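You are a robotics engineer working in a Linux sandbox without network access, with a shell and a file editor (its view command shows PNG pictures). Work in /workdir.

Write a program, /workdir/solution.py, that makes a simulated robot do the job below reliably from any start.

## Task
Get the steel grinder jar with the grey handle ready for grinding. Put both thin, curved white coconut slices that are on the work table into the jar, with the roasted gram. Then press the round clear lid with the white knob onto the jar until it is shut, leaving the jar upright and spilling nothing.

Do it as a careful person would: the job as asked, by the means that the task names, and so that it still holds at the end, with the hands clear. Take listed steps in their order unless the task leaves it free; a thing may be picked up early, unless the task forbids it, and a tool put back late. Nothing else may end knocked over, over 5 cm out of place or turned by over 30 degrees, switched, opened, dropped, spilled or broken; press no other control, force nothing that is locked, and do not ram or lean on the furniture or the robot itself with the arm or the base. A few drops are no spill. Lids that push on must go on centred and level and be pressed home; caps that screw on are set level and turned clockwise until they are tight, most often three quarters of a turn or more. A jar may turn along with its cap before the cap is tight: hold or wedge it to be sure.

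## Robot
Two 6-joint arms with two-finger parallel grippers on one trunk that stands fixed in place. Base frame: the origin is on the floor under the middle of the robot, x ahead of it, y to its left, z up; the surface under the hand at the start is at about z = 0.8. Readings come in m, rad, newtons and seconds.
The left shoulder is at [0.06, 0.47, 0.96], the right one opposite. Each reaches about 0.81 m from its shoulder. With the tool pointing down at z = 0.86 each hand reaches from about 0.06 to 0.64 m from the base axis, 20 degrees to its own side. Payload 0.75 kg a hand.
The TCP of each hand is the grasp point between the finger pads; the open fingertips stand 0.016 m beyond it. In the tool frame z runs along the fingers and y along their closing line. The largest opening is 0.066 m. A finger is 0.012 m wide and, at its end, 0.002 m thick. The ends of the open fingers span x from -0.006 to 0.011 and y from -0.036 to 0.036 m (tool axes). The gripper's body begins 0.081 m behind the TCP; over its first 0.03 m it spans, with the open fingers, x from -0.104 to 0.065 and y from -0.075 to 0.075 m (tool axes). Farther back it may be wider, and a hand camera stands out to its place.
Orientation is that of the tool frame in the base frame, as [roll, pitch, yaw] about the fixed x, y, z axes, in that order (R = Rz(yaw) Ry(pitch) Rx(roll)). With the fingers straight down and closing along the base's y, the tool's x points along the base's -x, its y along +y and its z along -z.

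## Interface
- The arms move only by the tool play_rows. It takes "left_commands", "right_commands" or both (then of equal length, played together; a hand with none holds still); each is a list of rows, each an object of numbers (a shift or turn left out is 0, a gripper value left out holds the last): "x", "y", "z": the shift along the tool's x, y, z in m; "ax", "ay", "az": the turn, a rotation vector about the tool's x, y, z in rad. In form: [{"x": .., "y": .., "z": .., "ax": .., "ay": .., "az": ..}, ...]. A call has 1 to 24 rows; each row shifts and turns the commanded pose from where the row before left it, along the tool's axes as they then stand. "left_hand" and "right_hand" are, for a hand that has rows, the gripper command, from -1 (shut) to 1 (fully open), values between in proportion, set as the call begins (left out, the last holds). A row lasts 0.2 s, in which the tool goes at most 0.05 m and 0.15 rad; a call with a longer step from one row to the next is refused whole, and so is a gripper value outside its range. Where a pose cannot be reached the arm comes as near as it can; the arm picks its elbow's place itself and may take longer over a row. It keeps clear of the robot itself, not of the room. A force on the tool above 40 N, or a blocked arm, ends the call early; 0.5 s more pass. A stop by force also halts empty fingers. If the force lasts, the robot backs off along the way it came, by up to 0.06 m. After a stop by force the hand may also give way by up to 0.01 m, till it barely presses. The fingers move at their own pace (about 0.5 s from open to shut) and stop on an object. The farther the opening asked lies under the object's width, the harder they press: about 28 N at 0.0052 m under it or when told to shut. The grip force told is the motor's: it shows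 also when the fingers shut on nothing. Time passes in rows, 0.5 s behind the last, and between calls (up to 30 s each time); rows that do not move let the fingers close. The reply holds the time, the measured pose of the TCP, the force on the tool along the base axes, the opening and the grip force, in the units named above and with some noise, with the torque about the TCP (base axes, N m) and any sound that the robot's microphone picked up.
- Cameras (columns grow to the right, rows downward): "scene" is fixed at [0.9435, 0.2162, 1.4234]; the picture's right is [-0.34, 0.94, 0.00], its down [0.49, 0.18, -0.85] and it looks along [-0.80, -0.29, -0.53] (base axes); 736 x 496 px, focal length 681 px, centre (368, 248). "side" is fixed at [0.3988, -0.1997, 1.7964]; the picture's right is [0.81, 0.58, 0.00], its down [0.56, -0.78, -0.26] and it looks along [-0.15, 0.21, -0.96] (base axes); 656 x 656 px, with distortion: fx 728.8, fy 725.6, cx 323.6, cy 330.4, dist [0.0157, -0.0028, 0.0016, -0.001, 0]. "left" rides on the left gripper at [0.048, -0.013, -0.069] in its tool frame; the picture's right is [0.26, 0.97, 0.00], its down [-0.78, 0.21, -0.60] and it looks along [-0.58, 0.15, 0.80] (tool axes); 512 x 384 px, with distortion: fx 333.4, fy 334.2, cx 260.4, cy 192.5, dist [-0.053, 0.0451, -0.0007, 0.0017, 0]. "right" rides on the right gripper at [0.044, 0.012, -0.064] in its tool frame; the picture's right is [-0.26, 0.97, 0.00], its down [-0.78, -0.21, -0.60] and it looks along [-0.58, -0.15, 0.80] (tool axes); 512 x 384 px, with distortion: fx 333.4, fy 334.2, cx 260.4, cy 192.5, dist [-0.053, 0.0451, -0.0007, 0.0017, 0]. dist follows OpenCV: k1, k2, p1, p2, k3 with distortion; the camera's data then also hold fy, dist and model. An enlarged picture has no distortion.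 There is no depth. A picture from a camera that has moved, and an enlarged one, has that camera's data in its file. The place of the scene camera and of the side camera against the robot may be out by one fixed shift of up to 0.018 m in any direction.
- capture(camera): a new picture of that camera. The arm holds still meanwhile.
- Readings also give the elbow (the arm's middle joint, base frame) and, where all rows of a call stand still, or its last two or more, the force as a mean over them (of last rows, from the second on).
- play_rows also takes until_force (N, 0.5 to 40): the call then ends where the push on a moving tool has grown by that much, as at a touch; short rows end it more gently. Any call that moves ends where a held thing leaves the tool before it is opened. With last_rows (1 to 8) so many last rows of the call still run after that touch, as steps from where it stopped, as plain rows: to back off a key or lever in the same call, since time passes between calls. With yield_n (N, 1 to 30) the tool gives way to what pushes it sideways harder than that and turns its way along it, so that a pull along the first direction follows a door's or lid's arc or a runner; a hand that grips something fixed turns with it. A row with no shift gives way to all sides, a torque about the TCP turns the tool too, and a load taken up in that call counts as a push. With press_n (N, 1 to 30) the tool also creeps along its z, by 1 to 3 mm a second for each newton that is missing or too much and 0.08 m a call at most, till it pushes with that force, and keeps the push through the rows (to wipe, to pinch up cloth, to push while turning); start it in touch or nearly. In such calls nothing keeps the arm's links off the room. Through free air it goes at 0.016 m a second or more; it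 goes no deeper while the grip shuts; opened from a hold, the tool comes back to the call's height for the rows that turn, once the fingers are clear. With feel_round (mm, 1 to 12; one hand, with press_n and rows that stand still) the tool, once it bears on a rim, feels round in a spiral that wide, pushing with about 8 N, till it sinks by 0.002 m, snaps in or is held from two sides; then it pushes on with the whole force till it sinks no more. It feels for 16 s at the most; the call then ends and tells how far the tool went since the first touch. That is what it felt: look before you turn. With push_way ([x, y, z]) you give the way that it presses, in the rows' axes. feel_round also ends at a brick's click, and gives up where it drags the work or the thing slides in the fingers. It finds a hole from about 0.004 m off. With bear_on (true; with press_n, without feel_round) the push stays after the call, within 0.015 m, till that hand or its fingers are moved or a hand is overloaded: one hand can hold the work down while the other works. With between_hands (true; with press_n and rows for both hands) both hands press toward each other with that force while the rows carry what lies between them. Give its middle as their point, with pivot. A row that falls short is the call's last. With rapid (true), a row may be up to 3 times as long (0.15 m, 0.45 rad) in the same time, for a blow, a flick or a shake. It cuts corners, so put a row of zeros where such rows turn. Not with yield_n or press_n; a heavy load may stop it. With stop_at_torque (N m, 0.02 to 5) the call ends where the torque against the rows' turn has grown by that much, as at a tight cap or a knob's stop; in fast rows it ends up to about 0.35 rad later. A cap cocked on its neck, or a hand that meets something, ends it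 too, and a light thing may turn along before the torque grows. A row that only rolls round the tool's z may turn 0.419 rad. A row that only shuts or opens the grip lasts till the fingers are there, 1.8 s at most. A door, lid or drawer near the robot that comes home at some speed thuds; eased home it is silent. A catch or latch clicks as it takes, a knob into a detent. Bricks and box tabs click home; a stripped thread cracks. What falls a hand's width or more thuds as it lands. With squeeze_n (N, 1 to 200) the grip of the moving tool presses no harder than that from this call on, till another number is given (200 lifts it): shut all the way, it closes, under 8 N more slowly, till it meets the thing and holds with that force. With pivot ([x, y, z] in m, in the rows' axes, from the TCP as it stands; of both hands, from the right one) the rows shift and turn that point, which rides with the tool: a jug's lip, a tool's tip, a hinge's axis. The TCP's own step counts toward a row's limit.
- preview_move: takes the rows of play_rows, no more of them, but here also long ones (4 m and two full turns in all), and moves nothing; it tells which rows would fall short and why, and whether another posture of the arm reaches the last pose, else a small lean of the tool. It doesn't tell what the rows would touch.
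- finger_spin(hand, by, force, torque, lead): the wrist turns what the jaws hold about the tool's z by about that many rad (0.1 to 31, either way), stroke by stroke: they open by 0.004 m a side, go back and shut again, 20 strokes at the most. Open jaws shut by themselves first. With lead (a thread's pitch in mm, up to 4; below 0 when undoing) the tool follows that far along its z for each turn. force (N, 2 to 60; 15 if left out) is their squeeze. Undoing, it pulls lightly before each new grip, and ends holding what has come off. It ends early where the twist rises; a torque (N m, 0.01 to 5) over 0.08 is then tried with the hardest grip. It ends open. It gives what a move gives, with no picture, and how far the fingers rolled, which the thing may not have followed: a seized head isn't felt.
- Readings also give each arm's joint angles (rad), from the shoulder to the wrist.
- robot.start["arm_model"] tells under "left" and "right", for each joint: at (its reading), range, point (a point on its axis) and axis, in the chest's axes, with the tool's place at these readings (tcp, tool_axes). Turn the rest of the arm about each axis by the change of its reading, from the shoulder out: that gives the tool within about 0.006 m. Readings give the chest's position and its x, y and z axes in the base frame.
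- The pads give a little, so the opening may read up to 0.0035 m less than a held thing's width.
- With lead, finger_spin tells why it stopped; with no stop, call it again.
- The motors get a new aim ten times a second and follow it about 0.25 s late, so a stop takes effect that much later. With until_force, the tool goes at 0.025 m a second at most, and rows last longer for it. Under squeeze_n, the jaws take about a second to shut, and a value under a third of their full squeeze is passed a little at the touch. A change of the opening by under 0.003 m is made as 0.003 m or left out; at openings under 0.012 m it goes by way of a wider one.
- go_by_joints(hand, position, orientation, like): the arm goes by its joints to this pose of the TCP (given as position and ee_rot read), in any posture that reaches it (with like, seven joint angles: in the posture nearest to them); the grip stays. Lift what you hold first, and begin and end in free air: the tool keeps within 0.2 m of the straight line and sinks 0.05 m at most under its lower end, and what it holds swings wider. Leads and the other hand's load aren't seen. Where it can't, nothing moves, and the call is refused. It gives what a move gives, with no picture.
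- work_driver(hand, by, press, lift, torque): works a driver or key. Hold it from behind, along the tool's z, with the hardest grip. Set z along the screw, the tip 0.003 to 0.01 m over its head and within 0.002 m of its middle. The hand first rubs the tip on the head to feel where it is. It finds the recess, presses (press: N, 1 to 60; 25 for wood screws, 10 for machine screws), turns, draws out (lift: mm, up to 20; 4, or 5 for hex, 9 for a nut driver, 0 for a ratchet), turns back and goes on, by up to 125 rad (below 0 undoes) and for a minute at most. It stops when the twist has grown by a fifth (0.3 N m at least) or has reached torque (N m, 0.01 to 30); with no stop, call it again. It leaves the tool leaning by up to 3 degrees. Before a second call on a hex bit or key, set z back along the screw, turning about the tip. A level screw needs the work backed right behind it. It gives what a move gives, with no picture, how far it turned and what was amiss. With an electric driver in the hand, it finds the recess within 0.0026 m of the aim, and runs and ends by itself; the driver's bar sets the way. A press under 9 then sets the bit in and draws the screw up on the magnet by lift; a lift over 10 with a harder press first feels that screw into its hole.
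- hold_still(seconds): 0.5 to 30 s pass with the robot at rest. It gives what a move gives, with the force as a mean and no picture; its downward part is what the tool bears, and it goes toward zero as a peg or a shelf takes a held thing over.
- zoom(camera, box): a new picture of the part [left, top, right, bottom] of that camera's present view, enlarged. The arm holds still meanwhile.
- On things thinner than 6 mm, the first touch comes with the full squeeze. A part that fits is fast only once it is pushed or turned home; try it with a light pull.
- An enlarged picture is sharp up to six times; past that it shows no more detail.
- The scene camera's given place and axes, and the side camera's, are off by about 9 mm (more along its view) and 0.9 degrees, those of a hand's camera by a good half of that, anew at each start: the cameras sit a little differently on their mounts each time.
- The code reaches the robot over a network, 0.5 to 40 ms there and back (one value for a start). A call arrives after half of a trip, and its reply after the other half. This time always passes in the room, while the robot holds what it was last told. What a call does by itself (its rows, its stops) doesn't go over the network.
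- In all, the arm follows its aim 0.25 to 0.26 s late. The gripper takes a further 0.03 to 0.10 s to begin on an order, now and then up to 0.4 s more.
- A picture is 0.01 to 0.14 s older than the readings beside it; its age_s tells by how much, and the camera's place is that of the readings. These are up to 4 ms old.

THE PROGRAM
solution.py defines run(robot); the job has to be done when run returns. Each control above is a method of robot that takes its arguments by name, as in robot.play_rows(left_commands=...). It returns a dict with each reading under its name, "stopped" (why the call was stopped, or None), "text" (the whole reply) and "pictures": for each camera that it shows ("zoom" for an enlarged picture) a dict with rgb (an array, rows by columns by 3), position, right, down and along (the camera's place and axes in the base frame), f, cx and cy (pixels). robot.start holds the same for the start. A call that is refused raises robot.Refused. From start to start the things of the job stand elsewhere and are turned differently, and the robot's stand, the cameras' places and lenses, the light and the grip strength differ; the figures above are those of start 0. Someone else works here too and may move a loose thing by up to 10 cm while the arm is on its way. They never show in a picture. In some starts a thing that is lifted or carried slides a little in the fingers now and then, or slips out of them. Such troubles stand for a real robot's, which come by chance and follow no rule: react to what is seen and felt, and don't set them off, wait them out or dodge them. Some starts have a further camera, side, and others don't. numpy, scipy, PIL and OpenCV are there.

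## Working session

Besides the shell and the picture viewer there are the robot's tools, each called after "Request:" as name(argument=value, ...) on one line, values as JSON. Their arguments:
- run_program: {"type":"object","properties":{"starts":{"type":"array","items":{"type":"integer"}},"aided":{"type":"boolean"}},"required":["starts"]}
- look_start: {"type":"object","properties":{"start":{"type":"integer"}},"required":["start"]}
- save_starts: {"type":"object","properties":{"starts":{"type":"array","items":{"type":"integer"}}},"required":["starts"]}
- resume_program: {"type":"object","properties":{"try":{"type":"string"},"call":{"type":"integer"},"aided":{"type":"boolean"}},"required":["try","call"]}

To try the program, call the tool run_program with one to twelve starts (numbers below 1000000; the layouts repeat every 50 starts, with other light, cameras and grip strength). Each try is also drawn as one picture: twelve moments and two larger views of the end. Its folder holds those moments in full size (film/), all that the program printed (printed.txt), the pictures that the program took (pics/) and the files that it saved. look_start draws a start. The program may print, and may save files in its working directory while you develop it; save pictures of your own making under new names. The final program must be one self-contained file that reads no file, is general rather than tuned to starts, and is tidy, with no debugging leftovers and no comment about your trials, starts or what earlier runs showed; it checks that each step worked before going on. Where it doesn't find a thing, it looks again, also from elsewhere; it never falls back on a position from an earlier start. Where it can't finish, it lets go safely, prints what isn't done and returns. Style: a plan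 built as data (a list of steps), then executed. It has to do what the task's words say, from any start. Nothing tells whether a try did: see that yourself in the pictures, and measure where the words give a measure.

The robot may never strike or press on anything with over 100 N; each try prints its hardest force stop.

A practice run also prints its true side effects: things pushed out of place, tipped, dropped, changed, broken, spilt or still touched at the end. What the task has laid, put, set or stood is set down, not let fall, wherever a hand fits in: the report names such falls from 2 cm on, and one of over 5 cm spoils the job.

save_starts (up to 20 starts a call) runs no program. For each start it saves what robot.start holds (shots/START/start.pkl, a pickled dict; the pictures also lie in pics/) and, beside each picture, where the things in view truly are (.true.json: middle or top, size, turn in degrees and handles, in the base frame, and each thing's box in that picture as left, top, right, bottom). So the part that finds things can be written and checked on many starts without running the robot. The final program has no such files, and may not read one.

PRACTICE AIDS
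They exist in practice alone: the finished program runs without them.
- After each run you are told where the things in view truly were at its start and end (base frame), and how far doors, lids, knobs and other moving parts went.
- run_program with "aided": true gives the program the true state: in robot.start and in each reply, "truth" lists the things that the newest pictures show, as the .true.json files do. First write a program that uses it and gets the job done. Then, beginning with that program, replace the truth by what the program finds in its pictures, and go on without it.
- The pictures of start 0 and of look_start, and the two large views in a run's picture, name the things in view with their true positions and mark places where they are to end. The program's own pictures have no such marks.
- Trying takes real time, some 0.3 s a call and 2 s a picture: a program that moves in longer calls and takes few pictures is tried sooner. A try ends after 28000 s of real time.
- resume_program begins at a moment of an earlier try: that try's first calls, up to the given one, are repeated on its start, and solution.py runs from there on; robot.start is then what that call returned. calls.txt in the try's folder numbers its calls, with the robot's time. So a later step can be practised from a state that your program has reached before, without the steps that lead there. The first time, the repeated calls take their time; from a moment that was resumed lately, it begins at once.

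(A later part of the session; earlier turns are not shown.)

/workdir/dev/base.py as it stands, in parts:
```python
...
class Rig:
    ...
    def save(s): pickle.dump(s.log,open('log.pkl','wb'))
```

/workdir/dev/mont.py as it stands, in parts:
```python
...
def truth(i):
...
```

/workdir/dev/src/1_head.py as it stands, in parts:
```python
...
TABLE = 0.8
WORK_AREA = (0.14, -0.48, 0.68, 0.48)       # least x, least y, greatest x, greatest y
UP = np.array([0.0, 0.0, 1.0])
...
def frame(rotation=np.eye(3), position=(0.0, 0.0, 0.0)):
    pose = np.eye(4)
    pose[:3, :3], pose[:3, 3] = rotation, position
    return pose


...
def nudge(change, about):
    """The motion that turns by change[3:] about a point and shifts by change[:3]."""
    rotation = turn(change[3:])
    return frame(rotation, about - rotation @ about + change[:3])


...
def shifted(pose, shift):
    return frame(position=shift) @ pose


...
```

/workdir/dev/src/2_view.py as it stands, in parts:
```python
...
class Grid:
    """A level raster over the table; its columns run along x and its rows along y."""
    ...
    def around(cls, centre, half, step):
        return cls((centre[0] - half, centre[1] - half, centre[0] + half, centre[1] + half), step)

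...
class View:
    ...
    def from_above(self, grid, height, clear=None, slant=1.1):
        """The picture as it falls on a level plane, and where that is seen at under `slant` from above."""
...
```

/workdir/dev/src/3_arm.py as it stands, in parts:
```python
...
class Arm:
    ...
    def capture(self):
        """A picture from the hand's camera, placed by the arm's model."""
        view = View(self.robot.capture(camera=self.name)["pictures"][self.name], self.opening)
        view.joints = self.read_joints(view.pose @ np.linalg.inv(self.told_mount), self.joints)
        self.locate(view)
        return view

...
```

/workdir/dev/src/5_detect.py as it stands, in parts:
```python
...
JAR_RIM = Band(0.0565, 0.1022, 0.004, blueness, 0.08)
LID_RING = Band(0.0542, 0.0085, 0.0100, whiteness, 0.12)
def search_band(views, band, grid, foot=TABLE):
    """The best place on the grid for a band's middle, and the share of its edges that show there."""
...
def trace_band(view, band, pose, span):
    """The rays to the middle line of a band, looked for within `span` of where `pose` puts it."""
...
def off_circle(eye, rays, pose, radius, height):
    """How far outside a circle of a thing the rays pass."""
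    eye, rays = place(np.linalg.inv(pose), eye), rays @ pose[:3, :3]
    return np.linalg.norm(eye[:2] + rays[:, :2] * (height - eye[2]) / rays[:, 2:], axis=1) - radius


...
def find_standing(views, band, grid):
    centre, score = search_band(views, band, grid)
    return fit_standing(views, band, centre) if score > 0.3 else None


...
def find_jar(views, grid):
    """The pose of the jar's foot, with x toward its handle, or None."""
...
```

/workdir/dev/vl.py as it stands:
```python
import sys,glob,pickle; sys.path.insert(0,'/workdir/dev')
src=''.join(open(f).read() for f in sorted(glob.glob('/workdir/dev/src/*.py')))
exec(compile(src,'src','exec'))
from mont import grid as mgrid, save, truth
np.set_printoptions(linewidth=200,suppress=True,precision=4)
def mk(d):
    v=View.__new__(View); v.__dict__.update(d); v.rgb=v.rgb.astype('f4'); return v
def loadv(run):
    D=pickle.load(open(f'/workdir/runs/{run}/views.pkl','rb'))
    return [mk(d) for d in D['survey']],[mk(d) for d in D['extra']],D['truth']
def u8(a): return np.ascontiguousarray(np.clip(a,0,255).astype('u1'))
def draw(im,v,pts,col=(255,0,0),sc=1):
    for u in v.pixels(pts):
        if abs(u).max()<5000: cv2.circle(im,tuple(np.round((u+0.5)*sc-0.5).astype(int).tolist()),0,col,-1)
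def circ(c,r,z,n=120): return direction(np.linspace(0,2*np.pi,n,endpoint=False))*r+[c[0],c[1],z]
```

```bash
cd /workdir; cat runs/011_start0/printed.txt; cat runs/011_start0/calls.txt | tail -50; cat > /tmp/a.py <<'E'
exec(open('dev/vl.py').read())
S,X,T=loadv('011_start0')
save('dev/a.png',mgrid([u8(X[i].rgb) for i in (1,3,4,5,7,9,8,10,12)],3))
for t in T: print(t)
E
python3 /tmp/a.py
```

```text
map 4.0s 48 [0.78 1.55] wob [0.0011 0.0013 0.0007 0.0007 0.0005 0.0005]
grip [ 74.2 167.6 844.9] cmdz 840.5 F [-5.4  5.7  2.9] w 0.0281 []
hover [8.000e-01 7.000e-01 9.609e+02] cmdz 982.4 F [ 1.2 -3.7 -7.2] w 0.0281 []
dn [1.000e+00 6.000e-01 9.619e+02] cmdz 980.4 F [  5.  -10.   -4.1] w 0.0281 []
dn [ 1.500e+00 -2.000e-01  9.621e+02] cmdz 978.4 F [ 13.1 -23.4   2.3] w 0.0281 []
dn [ 1.40e+00 -4.00e-01  9.61e+02] cmdz 976.4 F [ 12.3 -22.9   3.3] w 0.0281 []
dn [1.400e+00 1.000e-01 9.584e+02] cmdz 974.4 F [ 13.2 -23.4   2.7] w 0.0281 []
dn [ 1.500e+00 -1.000e-01  9.577e+02] cmdz 972.4 F [ 11.9 -22.5   2.9] w 0.0281 []
dn [ 1.50e+00 -3.00e-01  9.57e+02] cmdz 970.4 F [ 11.6 -21.2   2.6] w 0.0281 []
dn [1.400e+00 6.000e-01 9.531e+02] cmdz 968.4 F [ 12.8 -22.9   2.3] w 0.0281 []
dn [1.400e+00 7.000e-01 9.519e+02] cmdz 966.4 F [ 11.5 -23.    2. ] w 0.0281 []
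dn [1.4e+00 6.0e-01 9.5e+02] cmdz 964.4 F [ 12.3 -21.6   2.1] w 0.0281 []
dn [  1.1   1.1 948.3] cmdz 962.4 F [ 11.4 -21.5   1.8] w 0.0281 []
dn [  1.3   1.  947. ] cmdz 960.4 F [ 12.  -19.2   2.3] w 0.0281 []
dn [  1.3   1.3 945.3] cmdz 958.4 F [ 11.8 -21.7   3.1] w 0.0281 []
dn [  1.5   1.  945.3] cmdz 956.4 F [  9.2 -17.7   3.7] w 0.0281 []
dn [  1.6   1.1 945.2] cmdz 954.4 F [ 11.5 -21.2   4.9] w 0.0281 []
dn [1.700e+00 9.000e-01 9.451e+02] cmdz 952.4 F [  8.6 -15.4   4.1] w 0.0281 []
dn [1.300e+00 7.000e-01 9.448e+02] cmdz 950.4 F [ 11.2 -19.2   7.9] w 0.0281 []
up [8.00e-01 1.20e+00 9.45e+02] cmdz 956.4 F [ 2.1 -2.1 -5. ] w 0.0281 []
open [6.000e-01 1.700e+00 9.456e+02] cmdz 956.4 F [-4.5  6.  -6.1] w 0.0603 []
43 121.5 s play_rows
44 122.4 s play_rows
45 122.4 s capture
46 124.0 s play_rows
47 124.0 s capture
48 125.6 s play_rows
49 125.6 s capture
50 128.2 s play_rows
51 128.2 s capture
52 130.2 s play_rows
53 135.6 s play_rows
54 139.7 s play_rows
55 140.6 s play_rows
56 140.6 s capture
57 140.8 s capture
58 142.6 s play_rows
59 143.6 s play_rows
60 145.3 s play_rows
61 146.2 s play_rows
62 147.2 s play_rows
63 148.1 s play_rows
64 148.1 s capture
65 148.3 s capture
66 149.5 s play_rows
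67 150.4 s play_rows
68 151.3 s play_rows
69 152.2 s play_rows
70 153.2 s play_rows
71 154.1 s play_rows
72 155.0 s play_rows
73 155.9 s play_rows
74 156.9 s play_rows
75 157.8 s play_rows
76 158.7 s play_rows
77 159.6 s play_rows
78 160.6 s play_rows
79 161.5 s play_rows
80 162.4 s play_rows
81 163.3 s play_rows
82 163.3 s capture
83 163.5 s capture
84 164.7 s play_rows
85 166.2 s play_rows
86 168.3 s play_rows
87 168.3 s capture
88 168.6 s capture
89 174.2 s play_rows
90 175.3 s play_rows
91 180.7 s play_rows
92 181.4 s play_rows
{'name': 'coconut slice', 'centre': [0.488, -0.195, 0.803], 'size': [0.052, 0.018, 0.01], 'yaw': -31.0, 'tilt': 34, 'foot_top_z': [0.793, 0.812]}
{'name': 'grinder jar', 'centre': [0.295, 0.026, 0.856], 'size': [0.177, 0.131, 0.112], 'yaw': 11.0, 'tilt': 0, 'foot_top_z': [0.8, 0.912], 'handles': [[0.216, 0.01, 0.855]]}
{'name': 'coconut slice', 'centre': [0.281, -0.123, 0.803], 'size': [0.043, 0.024, 0.005], 'yaw': 107.0, 'tilt': 8, 'foot_top_z': [0.797, 0.808]}
{'name': 'lid latch', 'centre': [0.223, 0.012, 0.904], 'handles': [[0.208, 0.009, 0.903]], 'moves': 'slides', 'axis': [0.98, 0.2, 0.0], 'now': 0.0, 'shut_open': [0.0, 0.009]}
{'name': 'jar spindle', 'centre': [0.317, 0.03, 0.831], 'moves': 'turns', 'axis': [0.0, 0.0, 1.0], 'pivot': [0.317, 0.03, 0.8], 'now': -0.0, 'shut_open': [0.0, 360.0]}
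{'name': 'grinder jar lid', 'centre': [0.39, 0.2, 0.823], 'size': [0.119, 0.119, 0.047], 'yaw': -90.0, 'tilt': 0, 'foot_top_z': [0.8, 0.847], 'handles': [[0.39, 0.2, 0.838]]}
```

View /workdir/dev/a.png

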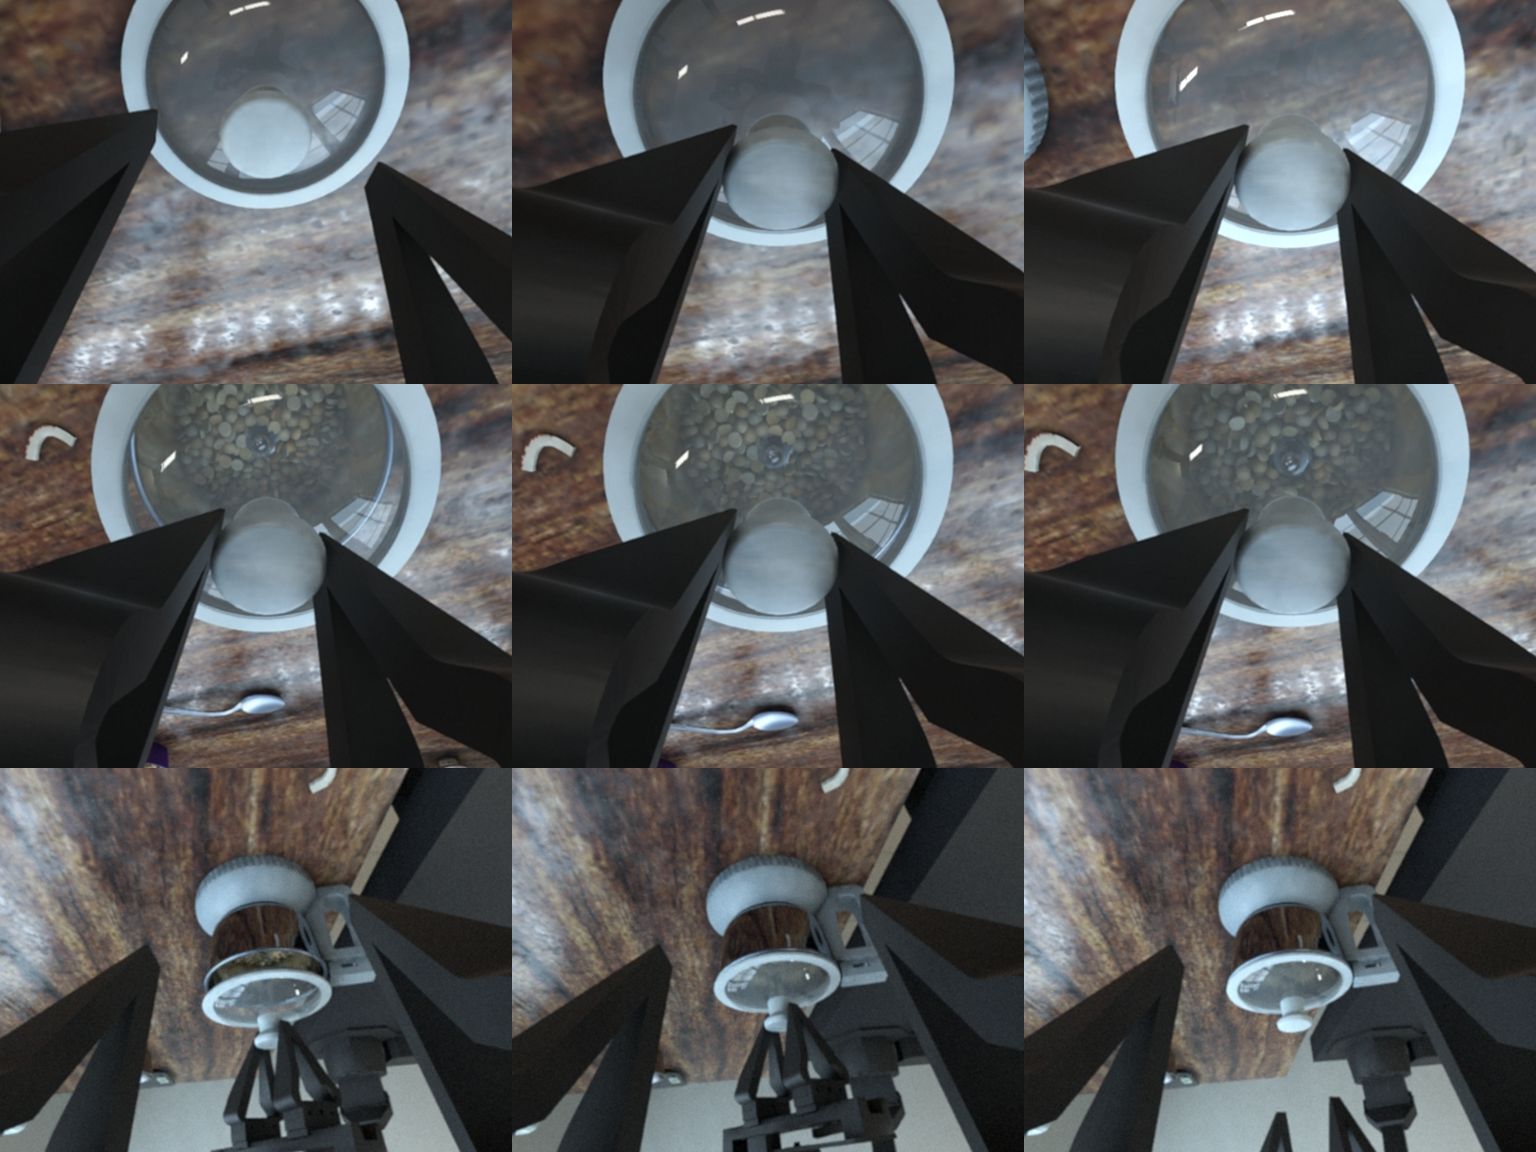

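```bash
cd /workdir; cat > solution.py <<'E'
import numpy as np
def run(robot):
    def say(tag,r):
        t=r['text']; extra=[l for l in t.split('\n') if not l.startswith(('left','right','chest','t:'))]
        print(tag,r['left_position'],r['left_ee_rot'],r['left_wrist_force'],r['left_gripper_width'],r['stopped'],extra,[(t['centre'],t['tilt']) for t in r.get('truth',[]) if t['name']=='grinder jar lid'])
    say('s',robot.start); print(list(robot.start))
    for k in range(14):
        r=robot.play_rows(left_commands=[dict(z=0.002),{}]); say('dn',r)
        if r['stopped']: break
    robot.capture(camera='right')
    r=robot.play_rows(left_commands=[dict(z=-0.001),{}],left_hand=1); say('open',r)
    r=robot.play_rows(left_commands=[dict(z=-0.02)]*5); say('up',r)
    r=robot.capture(camera='right'); say('c',r)
E
```

```text
(no output)
```

Request:
resume_program(try="011_start0", call=81, aided=true)

```text
start 0: the program crashed; ended at 179 s after 18 calls; force stops 0; side effects: none; picture: runs/012_start0/film.png
truly, at the start (base frame, m): coconut slice middle [0.488, -0.195, 0.803], turned -31.0 degrees; grinder jar middle [0.295, 0.026, 0.856], turned 11.0 degrees; coconut slice middle [0.281, -0.123, 0.803], turned 107.0 degrees; lid latch middle [0.223, 0.012, 0.904], slid to 0.0 (shut 0.0, open 0.009); jar spindle middle [0.317, 0.03, 0.831], turned to -0.0 degrees (shut 0.0, open 360.0); grinder jar lid middle [0.39, 0.2, 0.823], turned -90.0 degrees
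truly, at the end (base frame, m): coconut slice middle [0.488, -0.195, 0.803], turned -31.0 degrees; grinder jar middle [0.297, 0.024, 0.856], turned 12.0 degrees; coconut slice middle [0.281, -0.123, 0.803], turned 107.0 degrees; grinder jar lid middle [0.319, 0.029, 0.922], turned -90.0 degrees; lid latch middle [0.225, 0.01, 0.904], slid to 0.0 (shut 0.0, open 0.009); jar spindle middle [0.319, 0.029, 0.831], turned to 0.0 degrees (shut 0.0, open 360.0); tablespoon middle [0.621, -0.145, 0.809], turned -101.0 degrees; dough ball middle [0.555, -0.41, 0.816]; small steel plate middle [0.575, -0.45, 0.809], turned -90.0 degrees
truly, parts that move: lid latch slides from 0 (shut) to 9 (open) mm: 0 at the start, 0 to 0 on the way, 0 at the end; jar spindle turns from 0 (shut) to 360 (open) degrees: -0 at the start, -0 to -0 on the way, 0 at the end
 'arm_model']
dn [0.3219, 0.0307, 0.9459] [3.131, 0.023, 2.611] [9.1, -18.2, 8.8] 0.0281 None [] [([0.318, 0.03, 0.923], 1)]
dn [0.322, 0.0306, 0.9456] [3.133, 0.024, 2.611] [9.3, -17.6, 9.7] 0.0281 None [] [([0.318, 0.03, 0.923], 1)]
dn [0.322, 0.0304, 0.9455] [3.135, 0.028, 2.611] [8.4, -16.7, 10.7] 0.0281 None [] [([0.318, 0.03, 0.923], 1)]
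dn [0.3219, 0.0304, 0.9453] [3.138, 0.033, 2.611] [9.4, -17.1, 12.1] 0.0281 None [] [([0.318, 0.03, 0.923], 1)]
dn [0.3215, 0.0304, 0.9445] [3.138, 0.031, 2.611] [6.6, -13.5, 11.8] 0.0281 None ['heard: snap'] [([0.318, 0.03, 0.922], 0)]
dn [0.3216, 0.0303, 0.9444] [3.138, 0.033, 2.611] [6.3, -13.5, 13.4] 0.0281 None [] [([0.318, 0.03, 0.922], 0)]
dn [0.3216, 0.0301, 0.9444] [3.14, 0.037, 2.611] [6.7, -13.1, 14.1] 0.0281 None [] [([0.318, 0.03, 0.922], 0)]
dn [0.3217, 0.0297, 0.9444] [-3.141, 0.04, 2.611] [5.5, -12.2, 16.7] 0.0281 None [] [([0.318, 0.03, 0.922], 0)]
dn [0.3217, 0.0297, 0.9443] [-3.138, 0.045, 2.611] [5.7, -12.4, 18.6] 0.0281 None [] [([0.318, 0.03, 0.922], 0)]
dn [0.3217, 0.0296, 0.9443] [-3.138, 0.047, 2.611] [4.9, -10.2, 19.1] 0.0281 None [] [([0.318, 0.03, 0.922], 0)]
dn [0.3218, 0.0296, 0.9443] [-3.136, 0.051, 2.611] [4.1, -9.5, 19.6] 0.0281 None [] [([0.318, 0.03, 0.922], 0)]
dn [0.3219, 0.0294, 0.9442] [-3.135, 0.054, 2.611] [3.2, -9.2, 21.0] 0.0281 None [] [([0.318, 0.029, 0.922], 0)]
dn [0.3224, 0.029, 0.9441] [-3.131, 0.057, 2.611] [4.2, -7.8, 23.0] 0.0281 None [] [([0.319, 0.029, 0.922], 0)]
dn [0.3225, 0.029, 0.944] [-3.129, 0.061, 2.611] [4.1, -8.3, 22.7] 0.0281 None [] [([0.319, 0.029, 0.922], 0)]
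open [0.3226, 0.0298, 0.9321] [-3.14, 0.044, 2.611] [0.5, -1.6, 7.2] 0.0659 None [] [([0.319, 0.029, 0.922], 0)]
up [0.3208, 0.0333, 1.0129] [3.122, 0.012, 2.616] [-4.7, 7.8, -8.8] 0.0659 None [] [([0.319, 0.029, 0.922], 0)]
Traceback (most recent call last):
  File "solution.py", line 13, in run
    r=robot.capture(camera='right'); say('c',r)
                                     ~~~^^^^^^^
  File "solution.py", line 5, in say
    print(tag,r['left_position'],r['left_ee_rot'],r['left_wrist_force'],r['left_gripper_width'],r['stopped'],extra,[(t['centre'],t['tilt']) for t in r.get('truth',[]) if t['name']=='grinder jar lid'])
              ~^^^^^^^^^^^^^^^^^
KeyError: 'left_position'
```

```bash
cd /workdir
cat > solution.py <<'E'
import numpy as np
from scipy.spatial.transform import Rotation as Ro
def run(robot):
    st={'r':robot.start}
    def tr(n): return [t for t in st['r']['truth'] if t['name']==n][0]
    def off(): return np.array(tr('grinder jar lid')['centre'])-tr('jar spindle')['centre']
    def say(tag):
        r=st['r']; print(tag,r['left_position'],r['left_wrist_force'],r['stopped'],r.get('heard'),'heard' in r['text'],(off()*1e3).round(),tr('grinder jar lid')['tilt'],tr('jar spindle')['centre'])
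    def go(d,n=1):
        R=Ro.from_euler('xyz',st['r']['left_ee_rot']).as_matrix(); v=R.T@np.array(d)/n
        st['r']=robot.play_rows(left_commands=[dict(zip('xyz',v.tolist()))]*n+[{}])
    say('s')
    for o in [(0.005,0.0),(0.0,0.005),(0.0035,0.0),(0,0.0035),(0.002,0)]:
        for k in range(6):
            e=np.array(o)-off()[:2]
            if np.abs(e).max()<0.0006: break
            go([*e,0])
        say('hover %s'%(o,))
        go([0,0,-0.028],7); say('dn'); n=0
        for k in range(7):
            go([0,0,-0.005],2); say('dn'); n+=1
            if 'snap' in st['r']['text']: print(list(st['r'])); return
            if st['r']['stopped']: return
        go([0,0,0.028+0.005*n],10); say('up')
E
```

```text
(no output)
```

Request:
resume_program(try="011_start0", call=63, aided=true)

```text
start 0: the program ran to its end; ended at 226 s after 60 calls; force stops 0; side effects: jar lid is still touched; picture: runs/013_start0/film.png
truly, at the start (base frame, m): coconut slice middle [0.488, -0.195, 0.803], turned -31.0 degrees; grinder jar middle [0.295, 0.026, 0.856], turned 11.0 degrees; coconut slice middle [0.281, -0.123, 0.803], turned 107.0 degrees; lid latch middle [0.223, 0.012, 0.904], slid to 0.0 (shut 0.0, open 0.009); jar spindle middle [0.317, 0.03, 0.831], turned to -0.0 degrees (shut 0.0, open 360.0); grinder jar lid middle [0.39, 0.2, 0.823], turned -90.0 degrees
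truly, at the end (base frame, m): coconut slice middle [0.488, -0.195, 0.803], turned -31.0 degrees; grinder jar middle [0.3, 0.022, 0.856], turned 10.0 degrees; coconut slice middle [0.281, -0.123, 0.803], turned 107.0 degrees; grinder jar lid middle [0.326, 0.026, 0.964], turned -91.0 degrees; lid latch middle [0.228, 0.01, 0.904], slid to 0.0 (shut 0.0, open 0.009); jar spindle middle [0.323, 0.026, 0.831], turned to -0.0 degrees (shut 0.0, open 360.0); tablespoon middle [0.621, -0.145, 0.809], turned -101.0 degrees; dough ball middle [0.555, -0.41, 0.816]; small steel plate middle [0.575, -0.45, 0.809], turned -90.0 degrees
truly, parts that move: lid latch slides from 0 (shut) to 9 (open) mm: 0 at the start, 0 to 0 on the way, 0 at the end; jar spindle turns from 0 (shut) to 360 (open) degrees: -0 at the start, -0 to -0 on the way, -0 at the end
 False [ 3.  0. 95.] 4 [0.32, 0.03, 0.831]
dn [0.3263, 0.0282, 0.9462] [5.5, -9.7, 20.0] None None False [ 4.  0. 95.] 4 [0.32, 0.029, 0.831]
dn [0.3263, 0.0282, 0.946] [4.5, -8.4, 22.9] None None False [ 4.  0. 94.] 4 [0.32, 0.029, 0.831]
dn [0.3267, 0.0279, 0.9459] [3.6, -6.7, 26.6] None None False [ 3.  0. 94.] 4 [0.321, 0.028, 0.831]
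up [0.3263, 0.0292, 0.9825] [-10.1, 15.6, -6.2] None None False [  2.   2. 131.] 4 [0.321, 0.028, 0.831]
hover (0, 0.0035) [0.3231, 0.0303, 0.9777] [-7.7, 10.4, -6.1] None None False [ -1.   4. 126.] 4 [0.321, 0.028, 0.831]
dn [0.3243, 0.0288, 0.9572] [4.0, -6.5, 5.8] None None False [  1.   2. 106.] 4 [0.321, 0.028, 0.831]
dn [0.3239, 0.0295, 0.9519] [4.5, -7.5, 5.6] None None False [  0.   3. 100.] 4 [0.321, 0.028, 0.831]
dn [0.3241, 0.0293, 0.9485] [2.2, -4.3, 4.3] None None False [ 0.  2. 97.] 4 [0.321, 0.028, 0.831]
dn [0.3243, 0.0288, 0.9462] [3.4, -6.3, 9.1] None None False [ 1.  2. 95.] 4 [0.321, 0.028, 0.831]
dn [0.3249, 0.0288, 0.9453] [8.7, -14.3, 15.6] None None False [ 1.  2. 94.] 3 [0.321, 0.028, 0.831]
dn [0.325, 0.0286, 0.9452] [6.0, -10.6, 19.6] None None False [ 1.  2. 94.] 3 [0.321, 0.028, 0.831]
dn [0.3255, 0.0282, 0.945] [4.6, -9.1, 21.8] None None False [ 1.  1. 94.] 3 [0.321, 0.028, 0.831]
dn [0.3256, 0.0279, 0.9449] [3.8, -7.9, 25.4] None None False [ 1.  1. 94.] 3 [0.321, 0.028, 0.831]
up [0.3248, 0.0291, 0.985] [-11.9, 19.9, -7.1] None None False [  0.   3. 134.] 4 [0.321, 0.028, 0.831]
hover (0.002, 0) [0.3267, 0.0261, 0.9859] [-12.0, 19.5, -7.2] None None False [  2.   0. 135.] 4 [0.321, 0.028, 0.831]
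dn [0.3275, 0.0247, 0.9605] [2.4, -5.0, 5.6] None None False [  3.  -2. 110.] 4 [0.321, 0.028, 0.831]
dn [0.3277, 0.0244, 0.9567] [0.8, -3.6, 6.6] None None False [  4.  -2. 106.] 4 [0.321, 0.028, 0.831]
dn [0.3277, 0.0244, 0.9515] [1.3, -2.9, 5.5] None None False [  4.  -2. 100.] 4 [0.321, 0.028, 0.831]
dn [0.3281, 0.0241, 0.9493] [4.1, -6.8, 10.2] None None False [ 4. -3. 98.] 4 [0.321, 0.028, 0.831]
dn [0.3282, 0.0238, 0.9464] [6.2, -12.0, 17.4] None None False [ 3. -1. 95.] 4 [0.323, 0.026, 0.831]
dn [0.3293, 0.024, 0.945] [6.8, -10.7, 19.1] None None False [ 4. -2. 94.] 4 [0.323, 0.026, 0.831]
dn [0.3295, 0.024, 0.9448] [6.3, -11.3, 22.2] None None False [ 4. -2. 94.] 4 [0.323, 0.026, 0.831]
dn [0.3296, 0.0239, 0.9447] [5.3, -8.1, 25.2] None None False [ 4. -2. 94.] 4 [0.323, 0.026, 0.831]
up [0.3287, 0.0252, 0.9831] [-12.1, 20.6, -7.7] None None False [  3.   0. 133.] 3 [0.323, 0.026, 0.831]
```

```bash
cd /workdir; head -40 runs/013_start0/printed.txt
```

```text
s [0.3213, 0.0312, 0.9624] [2.0, -3.7, -8.6] None None False [  1.   1. 109.] 1 [0.317, 0.03, 0.831]
hover (0.005, 0.0) [0.3254, 0.0307, 0.9684] [-4.1, 4.0, -9.2] None None False [  5.   0. 115.] 1 [0.317, 0.03, 0.831]
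dn [0.3267, 0.029, 0.9507] [8.2, -15.1, 5.9] None None False [ 7. -2. 97.] 2 [0.317, 0.03, 0.831]
dn [0.3268, 0.0288, 0.9503] [8.7, -16.3, 10.4] None None False [ 7. -2. 97.] 3 [0.317, 0.03, 0.831]
dn [0.3262, 0.0275, 0.9483] [7.5, -16.0, 13.1] None None False [ 7. -3. 95.] 4 [0.317, 0.03, 0.831]
dn [0.326, 0.0275, 0.9479] [6.6, -14.8, 15.3] None None False [ 7. -3. 95.] 5 [0.317, 0.03, 0.831]
dn [0.3259, 0.0273, 0.9475] [4.8, -13.1, 18.6] None None False [ 7. -3. 95.] 6 [0.317, 0.03, 0.831]
dn [0.3259, 0.0271, 0.947] [5.0, -11.5, 20.6] None None False [ 6. -3. 94.] 7 [0.318, 0.029, 0.831]
dn [0.326, 0.027, 0.9469] [4.2, -7.6, 23.0] None None False [ 6. -3. 94.] 7 [0.318, 0.029, 0.831]
dn [0.3268, 0.0263, 0.9469] [4.2, -9.0, 28.4] None None False [ 7. -4. 94.] 7 [0.318, 0.029, 0.831]
up [0.3269, 0.0282, 0.9841] [-11.7, 19.7, -8.5] None None False [  7.  -2. 132.] 6 [0.318, 0.03, 0.831]
hover (0.0, 0.005) [0.3198, 0.0346, 0.968] [14.0, -24.0, 3.3] None None False [  0.   5. 116.] 5 [0.318, 0.03, 0.831]
dn [0.3202, 0.0343, 0.9492] [10.9, -18.7, 6.1] None None False [ 0.  5. 97.] 3 [0.318, 0.03, 0.831]
dn [0.3213, 0.0331, 0.947] [12.7, -19.8, 8.8] None None False [ 0.  4. 95.] 3 [0.318, 0.03, 0.831]
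dn [0.3214, 0.033, 0.9464] [11.9, -20.4, 11.1] None None False [ 0.  4. 94.] 4 [0.318, 0.03, 0.831]
dn [0.3215, 0.0328, 0.9463] [9.1, -15.8, 13.2] None None False [ 0.  4. 94.] 4 [0.318, 0.03, 0.831]
dn [0.3215, 0.0327, 0.9462] [8.6, -14.8, 18.2] None None False [ 0.  4. 94.] 4 [0.318, 0.03, 0.831]
dn [0.3216, 0.0325, 0.9462] [8.2, -12.1, 19.5] None None False [ 0.  4. 94.] 4 [0.318, 0.03, 0.831]
dn [0.3215, 0.0324, 0.9459] [7.0, -10.5, 22.9] None None False [ 0.  4. 94.] 4 [0.318, 0.03, 0.831]
dn [0.3215, 0.0323, 0.9459] [5.9, -7.8, 26.1] None None False [ 0.  4. 94.] 4 [0.318, 0.03, 0.831]
up [0.3204, 0.0337, 0.9825] [-10.7, 18.3, -7.7] None None False [  0.   5. 131.] 6 [0.317, 0.031, 0.831]
hover (0.0035, 0.0) [0.3246, 0.0287, 0.9848] [0.5, -1.4, 1.8] None None False [  4.   0. 133.] 6 [0.317, 0.031, 0.831]
dn [0.3252, 0.0292, 0.961] [0.9, -3.7, 6.3] None None False [  5.   0. 109.] 5 [0.317, 0.031, 0.831]
dn [0.3254, 0.0296, 0.9554] [2.8, -4.1, 6.3] None None False [  5.   1. 104.] 5 [0.317, 0.031, 0.831]
dn [0.3255, 0.0294, 0.9522] [1.8, -3.6, 5.0] None None False [  5.   0. 100.] 5 [0.317, 0.031, 0.831]
dn [0.3251, 0.0294, 0.9476] [2.9, -7.9, 10.1] None None False [ 4.  1. 96.] 4 [0.319, 0.03, 0.831]
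dn [0.3255, 0.0287, 0.9469] [6.8, -12.8, 17.1] None None False [ 3.  0. 95.] 4 [0.32, 0.03, 0.831]
dn [0.3263, 0.0282, 0.9462] [5.5, -9.7, 20.0] None None False [ 4.  0. 95.] 4 [0.32, 0.029, 0.831]
dn [0.3263, 0.0282, 0.946] [4.5, -8.4, 22.9] None None False [ 4.  0. 94.] 4 [0.32, 0.029, 0.831]
dn [0.3267, 0.0279, 0.9459] [3.6, -6.7, 26.6] None None False [ 3.  0. 94.] 4 [0.321, 0.028, 0.831]
up [0.3263, 0.0292, 0.9825] [-10.1, 15.6, -6.2] None None False [  2.   2. 131.] 4 [0.321, 0.028, 0.831]
hover (0, 0.0035) [0.3231, 0.0303, 0.9777] [-7.7, 10.4, -6.1] None None False [ -1.   4. 126.] 4 [0.321, 0.028, 0.831]
dn [0.3243, 0.0288, 0.9572] [4.0, -6.5, 5.8] None None False [  1.   2. 106.] 4 [0.321, 0.028, 0.831]
dn [0.3239, 0.0295, 0.9519] [4.5, -7.5, 5.6] None None False [  0.   3. 100.] 4 [0.321, 0.028, 0.831]
dn [0.3241, 0.0293, 0.9485] [2.2, -4.3, 4.3] None None False [ 0.  2. 97.] 4 [0.321, 0.028, 0.831]
dn [0.3243, 0.0288, 0.9462] [3.4, -6.3, 9.1] None None False [ 1.  2. 95.] 4 [0.321, 0.028, 0.831]
dn [0.3249, 0.0288, 0.9453] [8.7, -14.3, 15.6] None None False [ 1.  2. 94.] 3 [0.321, 0.028, 0.831]
dn [0.325, 0.0286, 0.9452] [6.0, -10.6, 19.6] None None False [ 1.  2. 94.] 3 [0.321, 0.028, 0.831]
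dn [0.3255, 0.0282, 0.945] [4.6, -9.1, 21.8] None None False [ 1.  1. 94.] 3 [0.321, 0.028, 0.831]
dn [0.3256, 0.0279, 0.9449] [3.8, -7.9, 25.4] None None False [ 1.  1. 94.] 3 [0.321, 0.028, 0.831]
```

```bash
cd /workdir; cat > dev/e8.py <<'E'
import numpy as np
from scipy.spatial.transform import Rotation as Ro
def run(robot):
    st={'r':robot.start}
    def tr(n): return [t for t in st['r']['truth'] if t['name']==n][0]
    def off(): return np.array(tr('grinder jar lid')['centre'])-tr('jar spindle')['centre']
    def say(tag):
        r=st['r']; print(tag,r['left_position'],r['left_wrist_force'],r['stopped'],(off()*1e3).round(),tr('grinder jar lid')['tilt'],tr('jar spindle')['centre'],[l for l in r['text'].split('\n') if not l.startswith(('left','right','chest','t:'))])
    def go(d,n=1):
        R=Ro.from_euler('xyz',st['r']['left_ee_rot']).as_matrix(); v=R.T@np.array(d)/n
        st['r']=robot.play_rows(left_commands=[dict(zip('xyz',v.tolist()))]*n+[{}])
    o=OFF
    go([0,0,-0.010],3)
    for k in range(8):
        e=np.array(o)-off()[:2]
        if np.abs(e).max()<0.0006: break
        go([*e,0])
    say('hover')
    while off()[2]>0.0995: go([0,0,-0.002])
    say('low')
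    st['r']=robot.play_rows(left_commands=[{}]*4,press_n=15,feel_round=6); say('feel'); print(list(st['r']))
E
(echo "OFF=(0.003,0.001)"; cat dev/e8.py) > solution.py
```

```text
(no output)
```

Request:
resume_program(try="011_start0", call=63, aided=true)

```text
start 0: the program ran to its end; ended at 173 s after 8 calls; force stops 0; side effects: jar lid is still touched; picture: runs/014_start0/film.png
truly, at the start (base frame, m): coconut slice middle [0.488, -0.195, 0.803], turned -31.0 degrees; grinder jar middle [0.295, 0.026, 0.856], turned 11.0 degrees; coconut slice middle [0.281, -0.123, 0.803], turned 107.0 degrees; lid latch middle [0.223, 0.012, 0.904], slid to 0.0 (shut 0.0, open 0.009); jar spindle middle [0.317, 0.03, 0.831], turned to -0.0 degrees (shut 0.0, open 360.0); grinder jar lid middle [0.39, 0.2, 0.823], turned -90.0 degrees
truly, at the end (base frame, m): coconut slice middle [0.488, -0.195, 0.803], turned -31.0 degrees; grinder jar middle [0.3, 0.025, 0.856], turned 11.0 degrees; coconut slice middle [0.281, -0.123, 0.803], turned 107.0 degrees; grinder jar lid middle [0.327, 0.029, 0.925], turned -89.0 degrees; lid latch middle [0.228, 0.011, 0.904], slid to 0.0 (shut 0.0, open 0.009); jar spindle middle [0.322, 0.03, 0.831], turned to -0.0 degrees (shut 0.0, open 360.0); tablespoon middle [0.621, -0.145, 0.809], turned -101.0 degrees; dough ball middle [0.555, -0.41, 0.816]; small steel plate middle [0.575, -0.45, 0.809], turned -90.0 degrees; measuring cup middle [0.7, -0.32, 0.817], turned -98.0 degrees
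truly, parts that move: lid latch slides from 0 (shut) to 9 (open) mm: 0 at the start, 0 to 0 on the way, 0 at the end; jar spindle turns from 0 (shut) to 360 (open) degrees: -0 at the start, -0 to -0 on the way, -0 at the end
hover [0.3228, 0.031, 0.9571] [14.2, -24.0, 2.9] None [  3.   1. 104.] 1 [0.317, 0.03, 0.831] []
low [0.3244, 0.0309, 0.9523] [10.3, -19.4, 3.1] None [ 4.  0. 99.] 2 [0.317, 0.03, 0.831] []
feel [0.329, 0.0287, 0.9458] [-10.1, 18.9, 11.9] None [ 5. -1. 94.] 4 [0.322, 0.03, 0.831] ['the left tool went since the first touch: [0.0047, -0.0024, -0.0036]']
['stopped', 'text', 't', 'left_position', 'left_ee_rot', 'left_wrist_force', 'left_mean force', 'left_ft_torque', 'left_gripper_width', 'left_finger_force', 'left_joint angles', 'left_elbow', 'right_position', 'right_ee_rot', 'right_wrist_force', 'right_mean force', 'right_ft_torque', 'right_gripper_width', 'right_finger_force', 'right_joint angles', 'right_elbow', "left joints allow a turn about the tool's z of", 'the left tool went since the first touch', 'chest position', 'chest axes', 'truth', 'pictures']
```

```bash
cd /workdir
cat > /tmp/a.py <<'E'
exec(open('dev/vl.py').read())
S,X,T=loadv('011_start0')
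def fit_band(views, band, pose, free=2, spans=(0.005,0.002)):
    for span in spans:
        traces=[(v.pose[:3,3],trace_band(v,band,pose,span)) for v in views]
        moved=lambda c: nudge(np.r_[c,np.zeros(6-free)],pose[:3,3])@pose
        fit=least_squares(lambda c: np.concatenate([off_circle(e,r,moved(c),band.radius,band.height) for e,r in traces]),np.zeros(free),loss='cauchy',f_scale=0.0004,x_scale=np.array([.001,.001,.001,.02,.02])[:free])
        pose=moved(fit.x)
    return pose,len(fit.fun),(np.abs(fit.fun)<0.0008).sum(),np.median(np.abs(fit.fun))
G=Grid(WORK_AREA,0.002); jar=find_jar(S,G); lid=find_standing(S,LID_RING,G); print(jar[:2,3],lid)
P=frame(position=[*lid,TABLE])
for i in (0,1,2,3):
    for free in (2,5):
        p,n,g,m=fit_band([X[i]],LID_RING,P,free); print(i,free,(p[:3,3]-P[:3,3])*1e3,np.degrees(p[:2,2]),n,g,m*1e3)
H=np.linalg.inv(X[3].hand)@P
for i in (3,4,5,7,9):
    p,n,g,m=fit_band([X[i]],LID_RING,X[i].hand@H,5,(0.008,0.004,0.002)); h=np.linalg.inv(X[i].hand)@p
    print(i,'rel jar',(p[:3,3]-jar[:3,3])*1e3,np.degrees(p[:2,2]),'in hand',h[:3,3]*1e3,np.degrees(h[:2,2]),n,g,m*1e3)
for i in (5,7,6,8):
    v=X[i]
    try:
        p,n,g,m=fit_band([v],JAR_RIM,jar,2); print('jar',i,(p[:3,3]-jar[:3,3])*1e3,n,g,m*1e3, search_band([v],JAR_RIM,Grid.around(jar[:2,3],0.12,0.002)))
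    except Exception as e: print(i,e)
for i in (11,12):
    p,n,g,m=fit_band([X[i]],LID_RING,shifted(jar,UP*0.1),5); print(i,(p[:3,3]-jar[:3,3])*1e3,np.degrees(p[:2,2]),n,g,m*1e3)
# gram height by plane sweep
for run in ['006_start0','006_start1','006_start2','006_start3']:
    S,X,T=loadv(run); jar=find_jar(S,G); g=Grid.around(jar[:2,3],0.03,0.0005); out=[]
    for z in np.arange(0.835,0.865,0.001):
        ims=[]
        for v in S+X:
            rgb,seen=v.from_above(g,z,slant=0.45)
            if seen.mean()>0.6:
                a=rgb.mean(-1); a=cv2.GaussianBlur(a,(0,0),1.5)-cv2.GaussianBlur(a,(0,0),8); ims.append(a*seen/a[seen].std())
        out.append(np.mean([(a*b).mean() for k,a in enumerate(ims) for b in ims[:k]]) if len(ims)>1 else 0)
    print(run,0.835+0.001*np.argmax(out),np.round(out,2))
for i in range(30):
    T=truth(i); s=[t for t in T if t['name']=='coconut slice']; j=[t for t in T if t['name']=='jar spindle'][0]['centre']; l=[t for t in T if t['name']=='grinder jar lid'][0]['centre']
    d=lambda c,y:np.hypot(c[0]-.06,c[1]-y)
    print(i,'jar R%.2f L%.2f lid R%.2f L%.2f'%(d(j,-.47),d(j,.47),d(l,-.47),d(l,.47)),['R%.2f L%.2f j%.2f %s t%d'%(d(t['centre'],-.47),d(t['centre'],.47),np.hypot(t['centre'][0]-j[0],t['centre'][1]-j[1]),[int(x*1e3) for x in t['size']],t['tilt']) for t in s])
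E
python3 /tmp/a.py
```

```text
[0.3177 0.0283] [0.3898 0.1959]
0 2 [-0.2122 -0.0236  0.    ] [0. 0.] 111 111 0.03008229013166941
0 5 [ 0.1186 -0.0878 -0.3154] [0.6304 0.1624] 111 111 0.004939676725539133
1 2 [-0.0712 -0.0756  0.    ] [0. 0.] 102 102 0.19026315287214157
1 5 [ 0.2258 -0.0208 -0.4371] [0.0337 0.3828] 102 102 2.2335034689791033e-06
2 2 [ 0.6928 -0.3403  0.    ] [0. 0.] 89 64 0.3741026213203297
2 5 [ 1.7505  0.1745 -1.9008] [-1.1154  0.5769] 90 86 0.032086897156793914
3 2 [ 0.2197 -0.3561  0.    ] [0. 0.] 41 41 0.18406122065200287
3 5 [ 1.0197 -2.2821 -2.6642] [-1.3888 -0.0005] 73 73 0.024371688519757295
3 rel jar [ 72.9512 165.3439  -2.7002] [-1.6602 -0.0951] in hand [ 0.4186  0.0557 46.2387] [ 1.4757 -0.8038] 74 74 0.052519236868650565
4 rel jar [ 69.4534 172.1638  50.8885] [-1.1737  0.4558] in hand [-0.1894  0.1589 46.3164] [ 2.3227 -0.5499] 74 74 0.032495461873231074
5 rel jar [  1.4069   1.5631 133.9556] [-2.4226  0.8364] in hand [-0.2006  0.1343 46.2741] [ 2.2652 -0.7135] 72 72 0.02927822948796399
7 rel jar [  1.1726   0.8518 114.6118] [-1.9697  0.3253] in hand [-0.2526  0.1479 46.273 ] [ 2.1568 -0.7381] 73 73 0.024414944701678376
9 rel jar [ 1.0532  0.315  98.2247] [-1.1637  1.1601] in hand [ 1.3808  0.4283 46.0917] [ 0.4436 -0.3397] 63 62 0.03274422232221741
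jar 5 [0.9149 0.0204 0.    ] 40 40 0.15714142955574814 (array([0.3177, 0.0283]), 0.2957790493965149)
jar 7 [ 3.829  -1.5169  0.    ] 5 5 0.039983975450602616 (array([0.3197, 0.0283]), 0.17954182624816895)
jar 6 [-1.0955 -0.9228  0.    ] 21 20 0.13161346857516049 (array([0.3177, 0.0283]), 0.39704814553260803)
jar 8 [-0.677  -0.4594  0.    ] 21 21 0.17715308468220503 (array([0.3177, 0.0283]), 0.3998378813266754)
11 [ 0.853   1.4135 98.2952] [0.3537 0.6508] 111 111 0.0027760598901929723
12 [ 0.5998  0.9185 99.8287] [ 0.5051 -0.4862] 113 99 0.23358205990357817
006_start0 0.855 [-0.01 -0.01 -0.01 -0.01 -0.    0.    0.01  0.03  0.05  0.09  0.13  0.19  0.25  0.33  0.41  0.49  0.56  0.63  0.69  0.73  0.74  0.74  0.71  0.67  0.61  0.54  0.46  0.39  0.32  0.25  0.19]
006_start1 0.854 [-0.05 -0.04 -0.04 -0.04 -0.15 -0.13 -0.1  -0.06 -0.01  0.05  0.12  0.2   0.29  0.39  0.49  0.58  0.67  0.74  0.8   0.83  0.82  0.8   0.74  0.67  0.58  0.48  0.38  0.28  0.2   0.12  0.06]
006_start2 0.854 [0.13 0.13 0.13 0.14 0.15 0.17 0.18 0.21 0.24 0.27 0.31 0.35 0.39 0.44 0.49 0.53 0.56 0.59 0.61 0.62 0.61 0.59 0.56 0.53 0.48 0.44 0.39 0.34 0.3  0.25 0.22]
006_start3 0.854 [0.01 0.01 0.01 0.02 0.02 0.02 0.02 0.03 0.03 0.04 0.06 0.08 0.12 0.16 0.22 0.27 0.33 0.38 0.42 0.43 0.42 0.4  0.35 0.3  0.25 0.42 0.37 0.32 0.27 0.23 0.18]
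0 jar R0.56 L0.51 lid R0.75 L0.43 ['R0.51 L0.79 j0.28 [52, 18, 10] t34', 'R0.41 L0.63 j0.16 [43, 24, 5] t8']
1 jar R0.64 L0.49 lid R0.79 L0.40 ['R0.56 L0.60 j0.12 [52, 18, 10] t34', 'R0.44 L0.61 j0.20 [43, 24, 5] t8']
2 jar R0.56 L0.56 lid R0.70 L0.46 ['R0.48 L0.73 j0.17 [52, 18, 10] t34', 'R0.44 L0.63 j0.13 [43, 24, 5] t8']
3 jar R0.58 L0.50 lid R0.77 L0.47 ['R0.54 L0.66 j0.16 [52, 18, 10] t34', 'R0.44 L0.70 j0.20 [43, 24, 5] t8']
4 jar R0.53 L0.50 lid R0.75 L0.43 ['R0.59 L0.65 j0.21 [52, 18, 10] t34', 'R0.38 L0.64 j0.16 [43, 24, 5] t8']
5 jar R0.64 L0.48 lid R0.81 L0.44 ['R0.57 L0.69 j0.22 [52, 18, 10] t34', 'R0.47 L0.73 j0.27 [43, 24, 5] t8']
6 jar R0.60 L0.52 lid R0.77 L0.47 ['R0.54 L0.68 j0.16 [52, 18, 10] t34', 'R0.41 L0.63 j0.19 [43, 24, 5] t8']Traceback (most recent call last):
  File "/tmp/a.py", line 38, in <module>
    T=truth(i); s=[t for t in T if t['name']=='coconut slice']; j=[t for t in T if t['name']=='jar spindle'][0]['centre']; l=[t for t in T if t['name']=='grinder jar lid'][0]['centre']
                                                                                                                             ~~~~~~~~~~~~~~~~~~~~~~~~~~~~~~~~~~~~~~~~~~~~~~^^^
IndexError: list index out of range
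```

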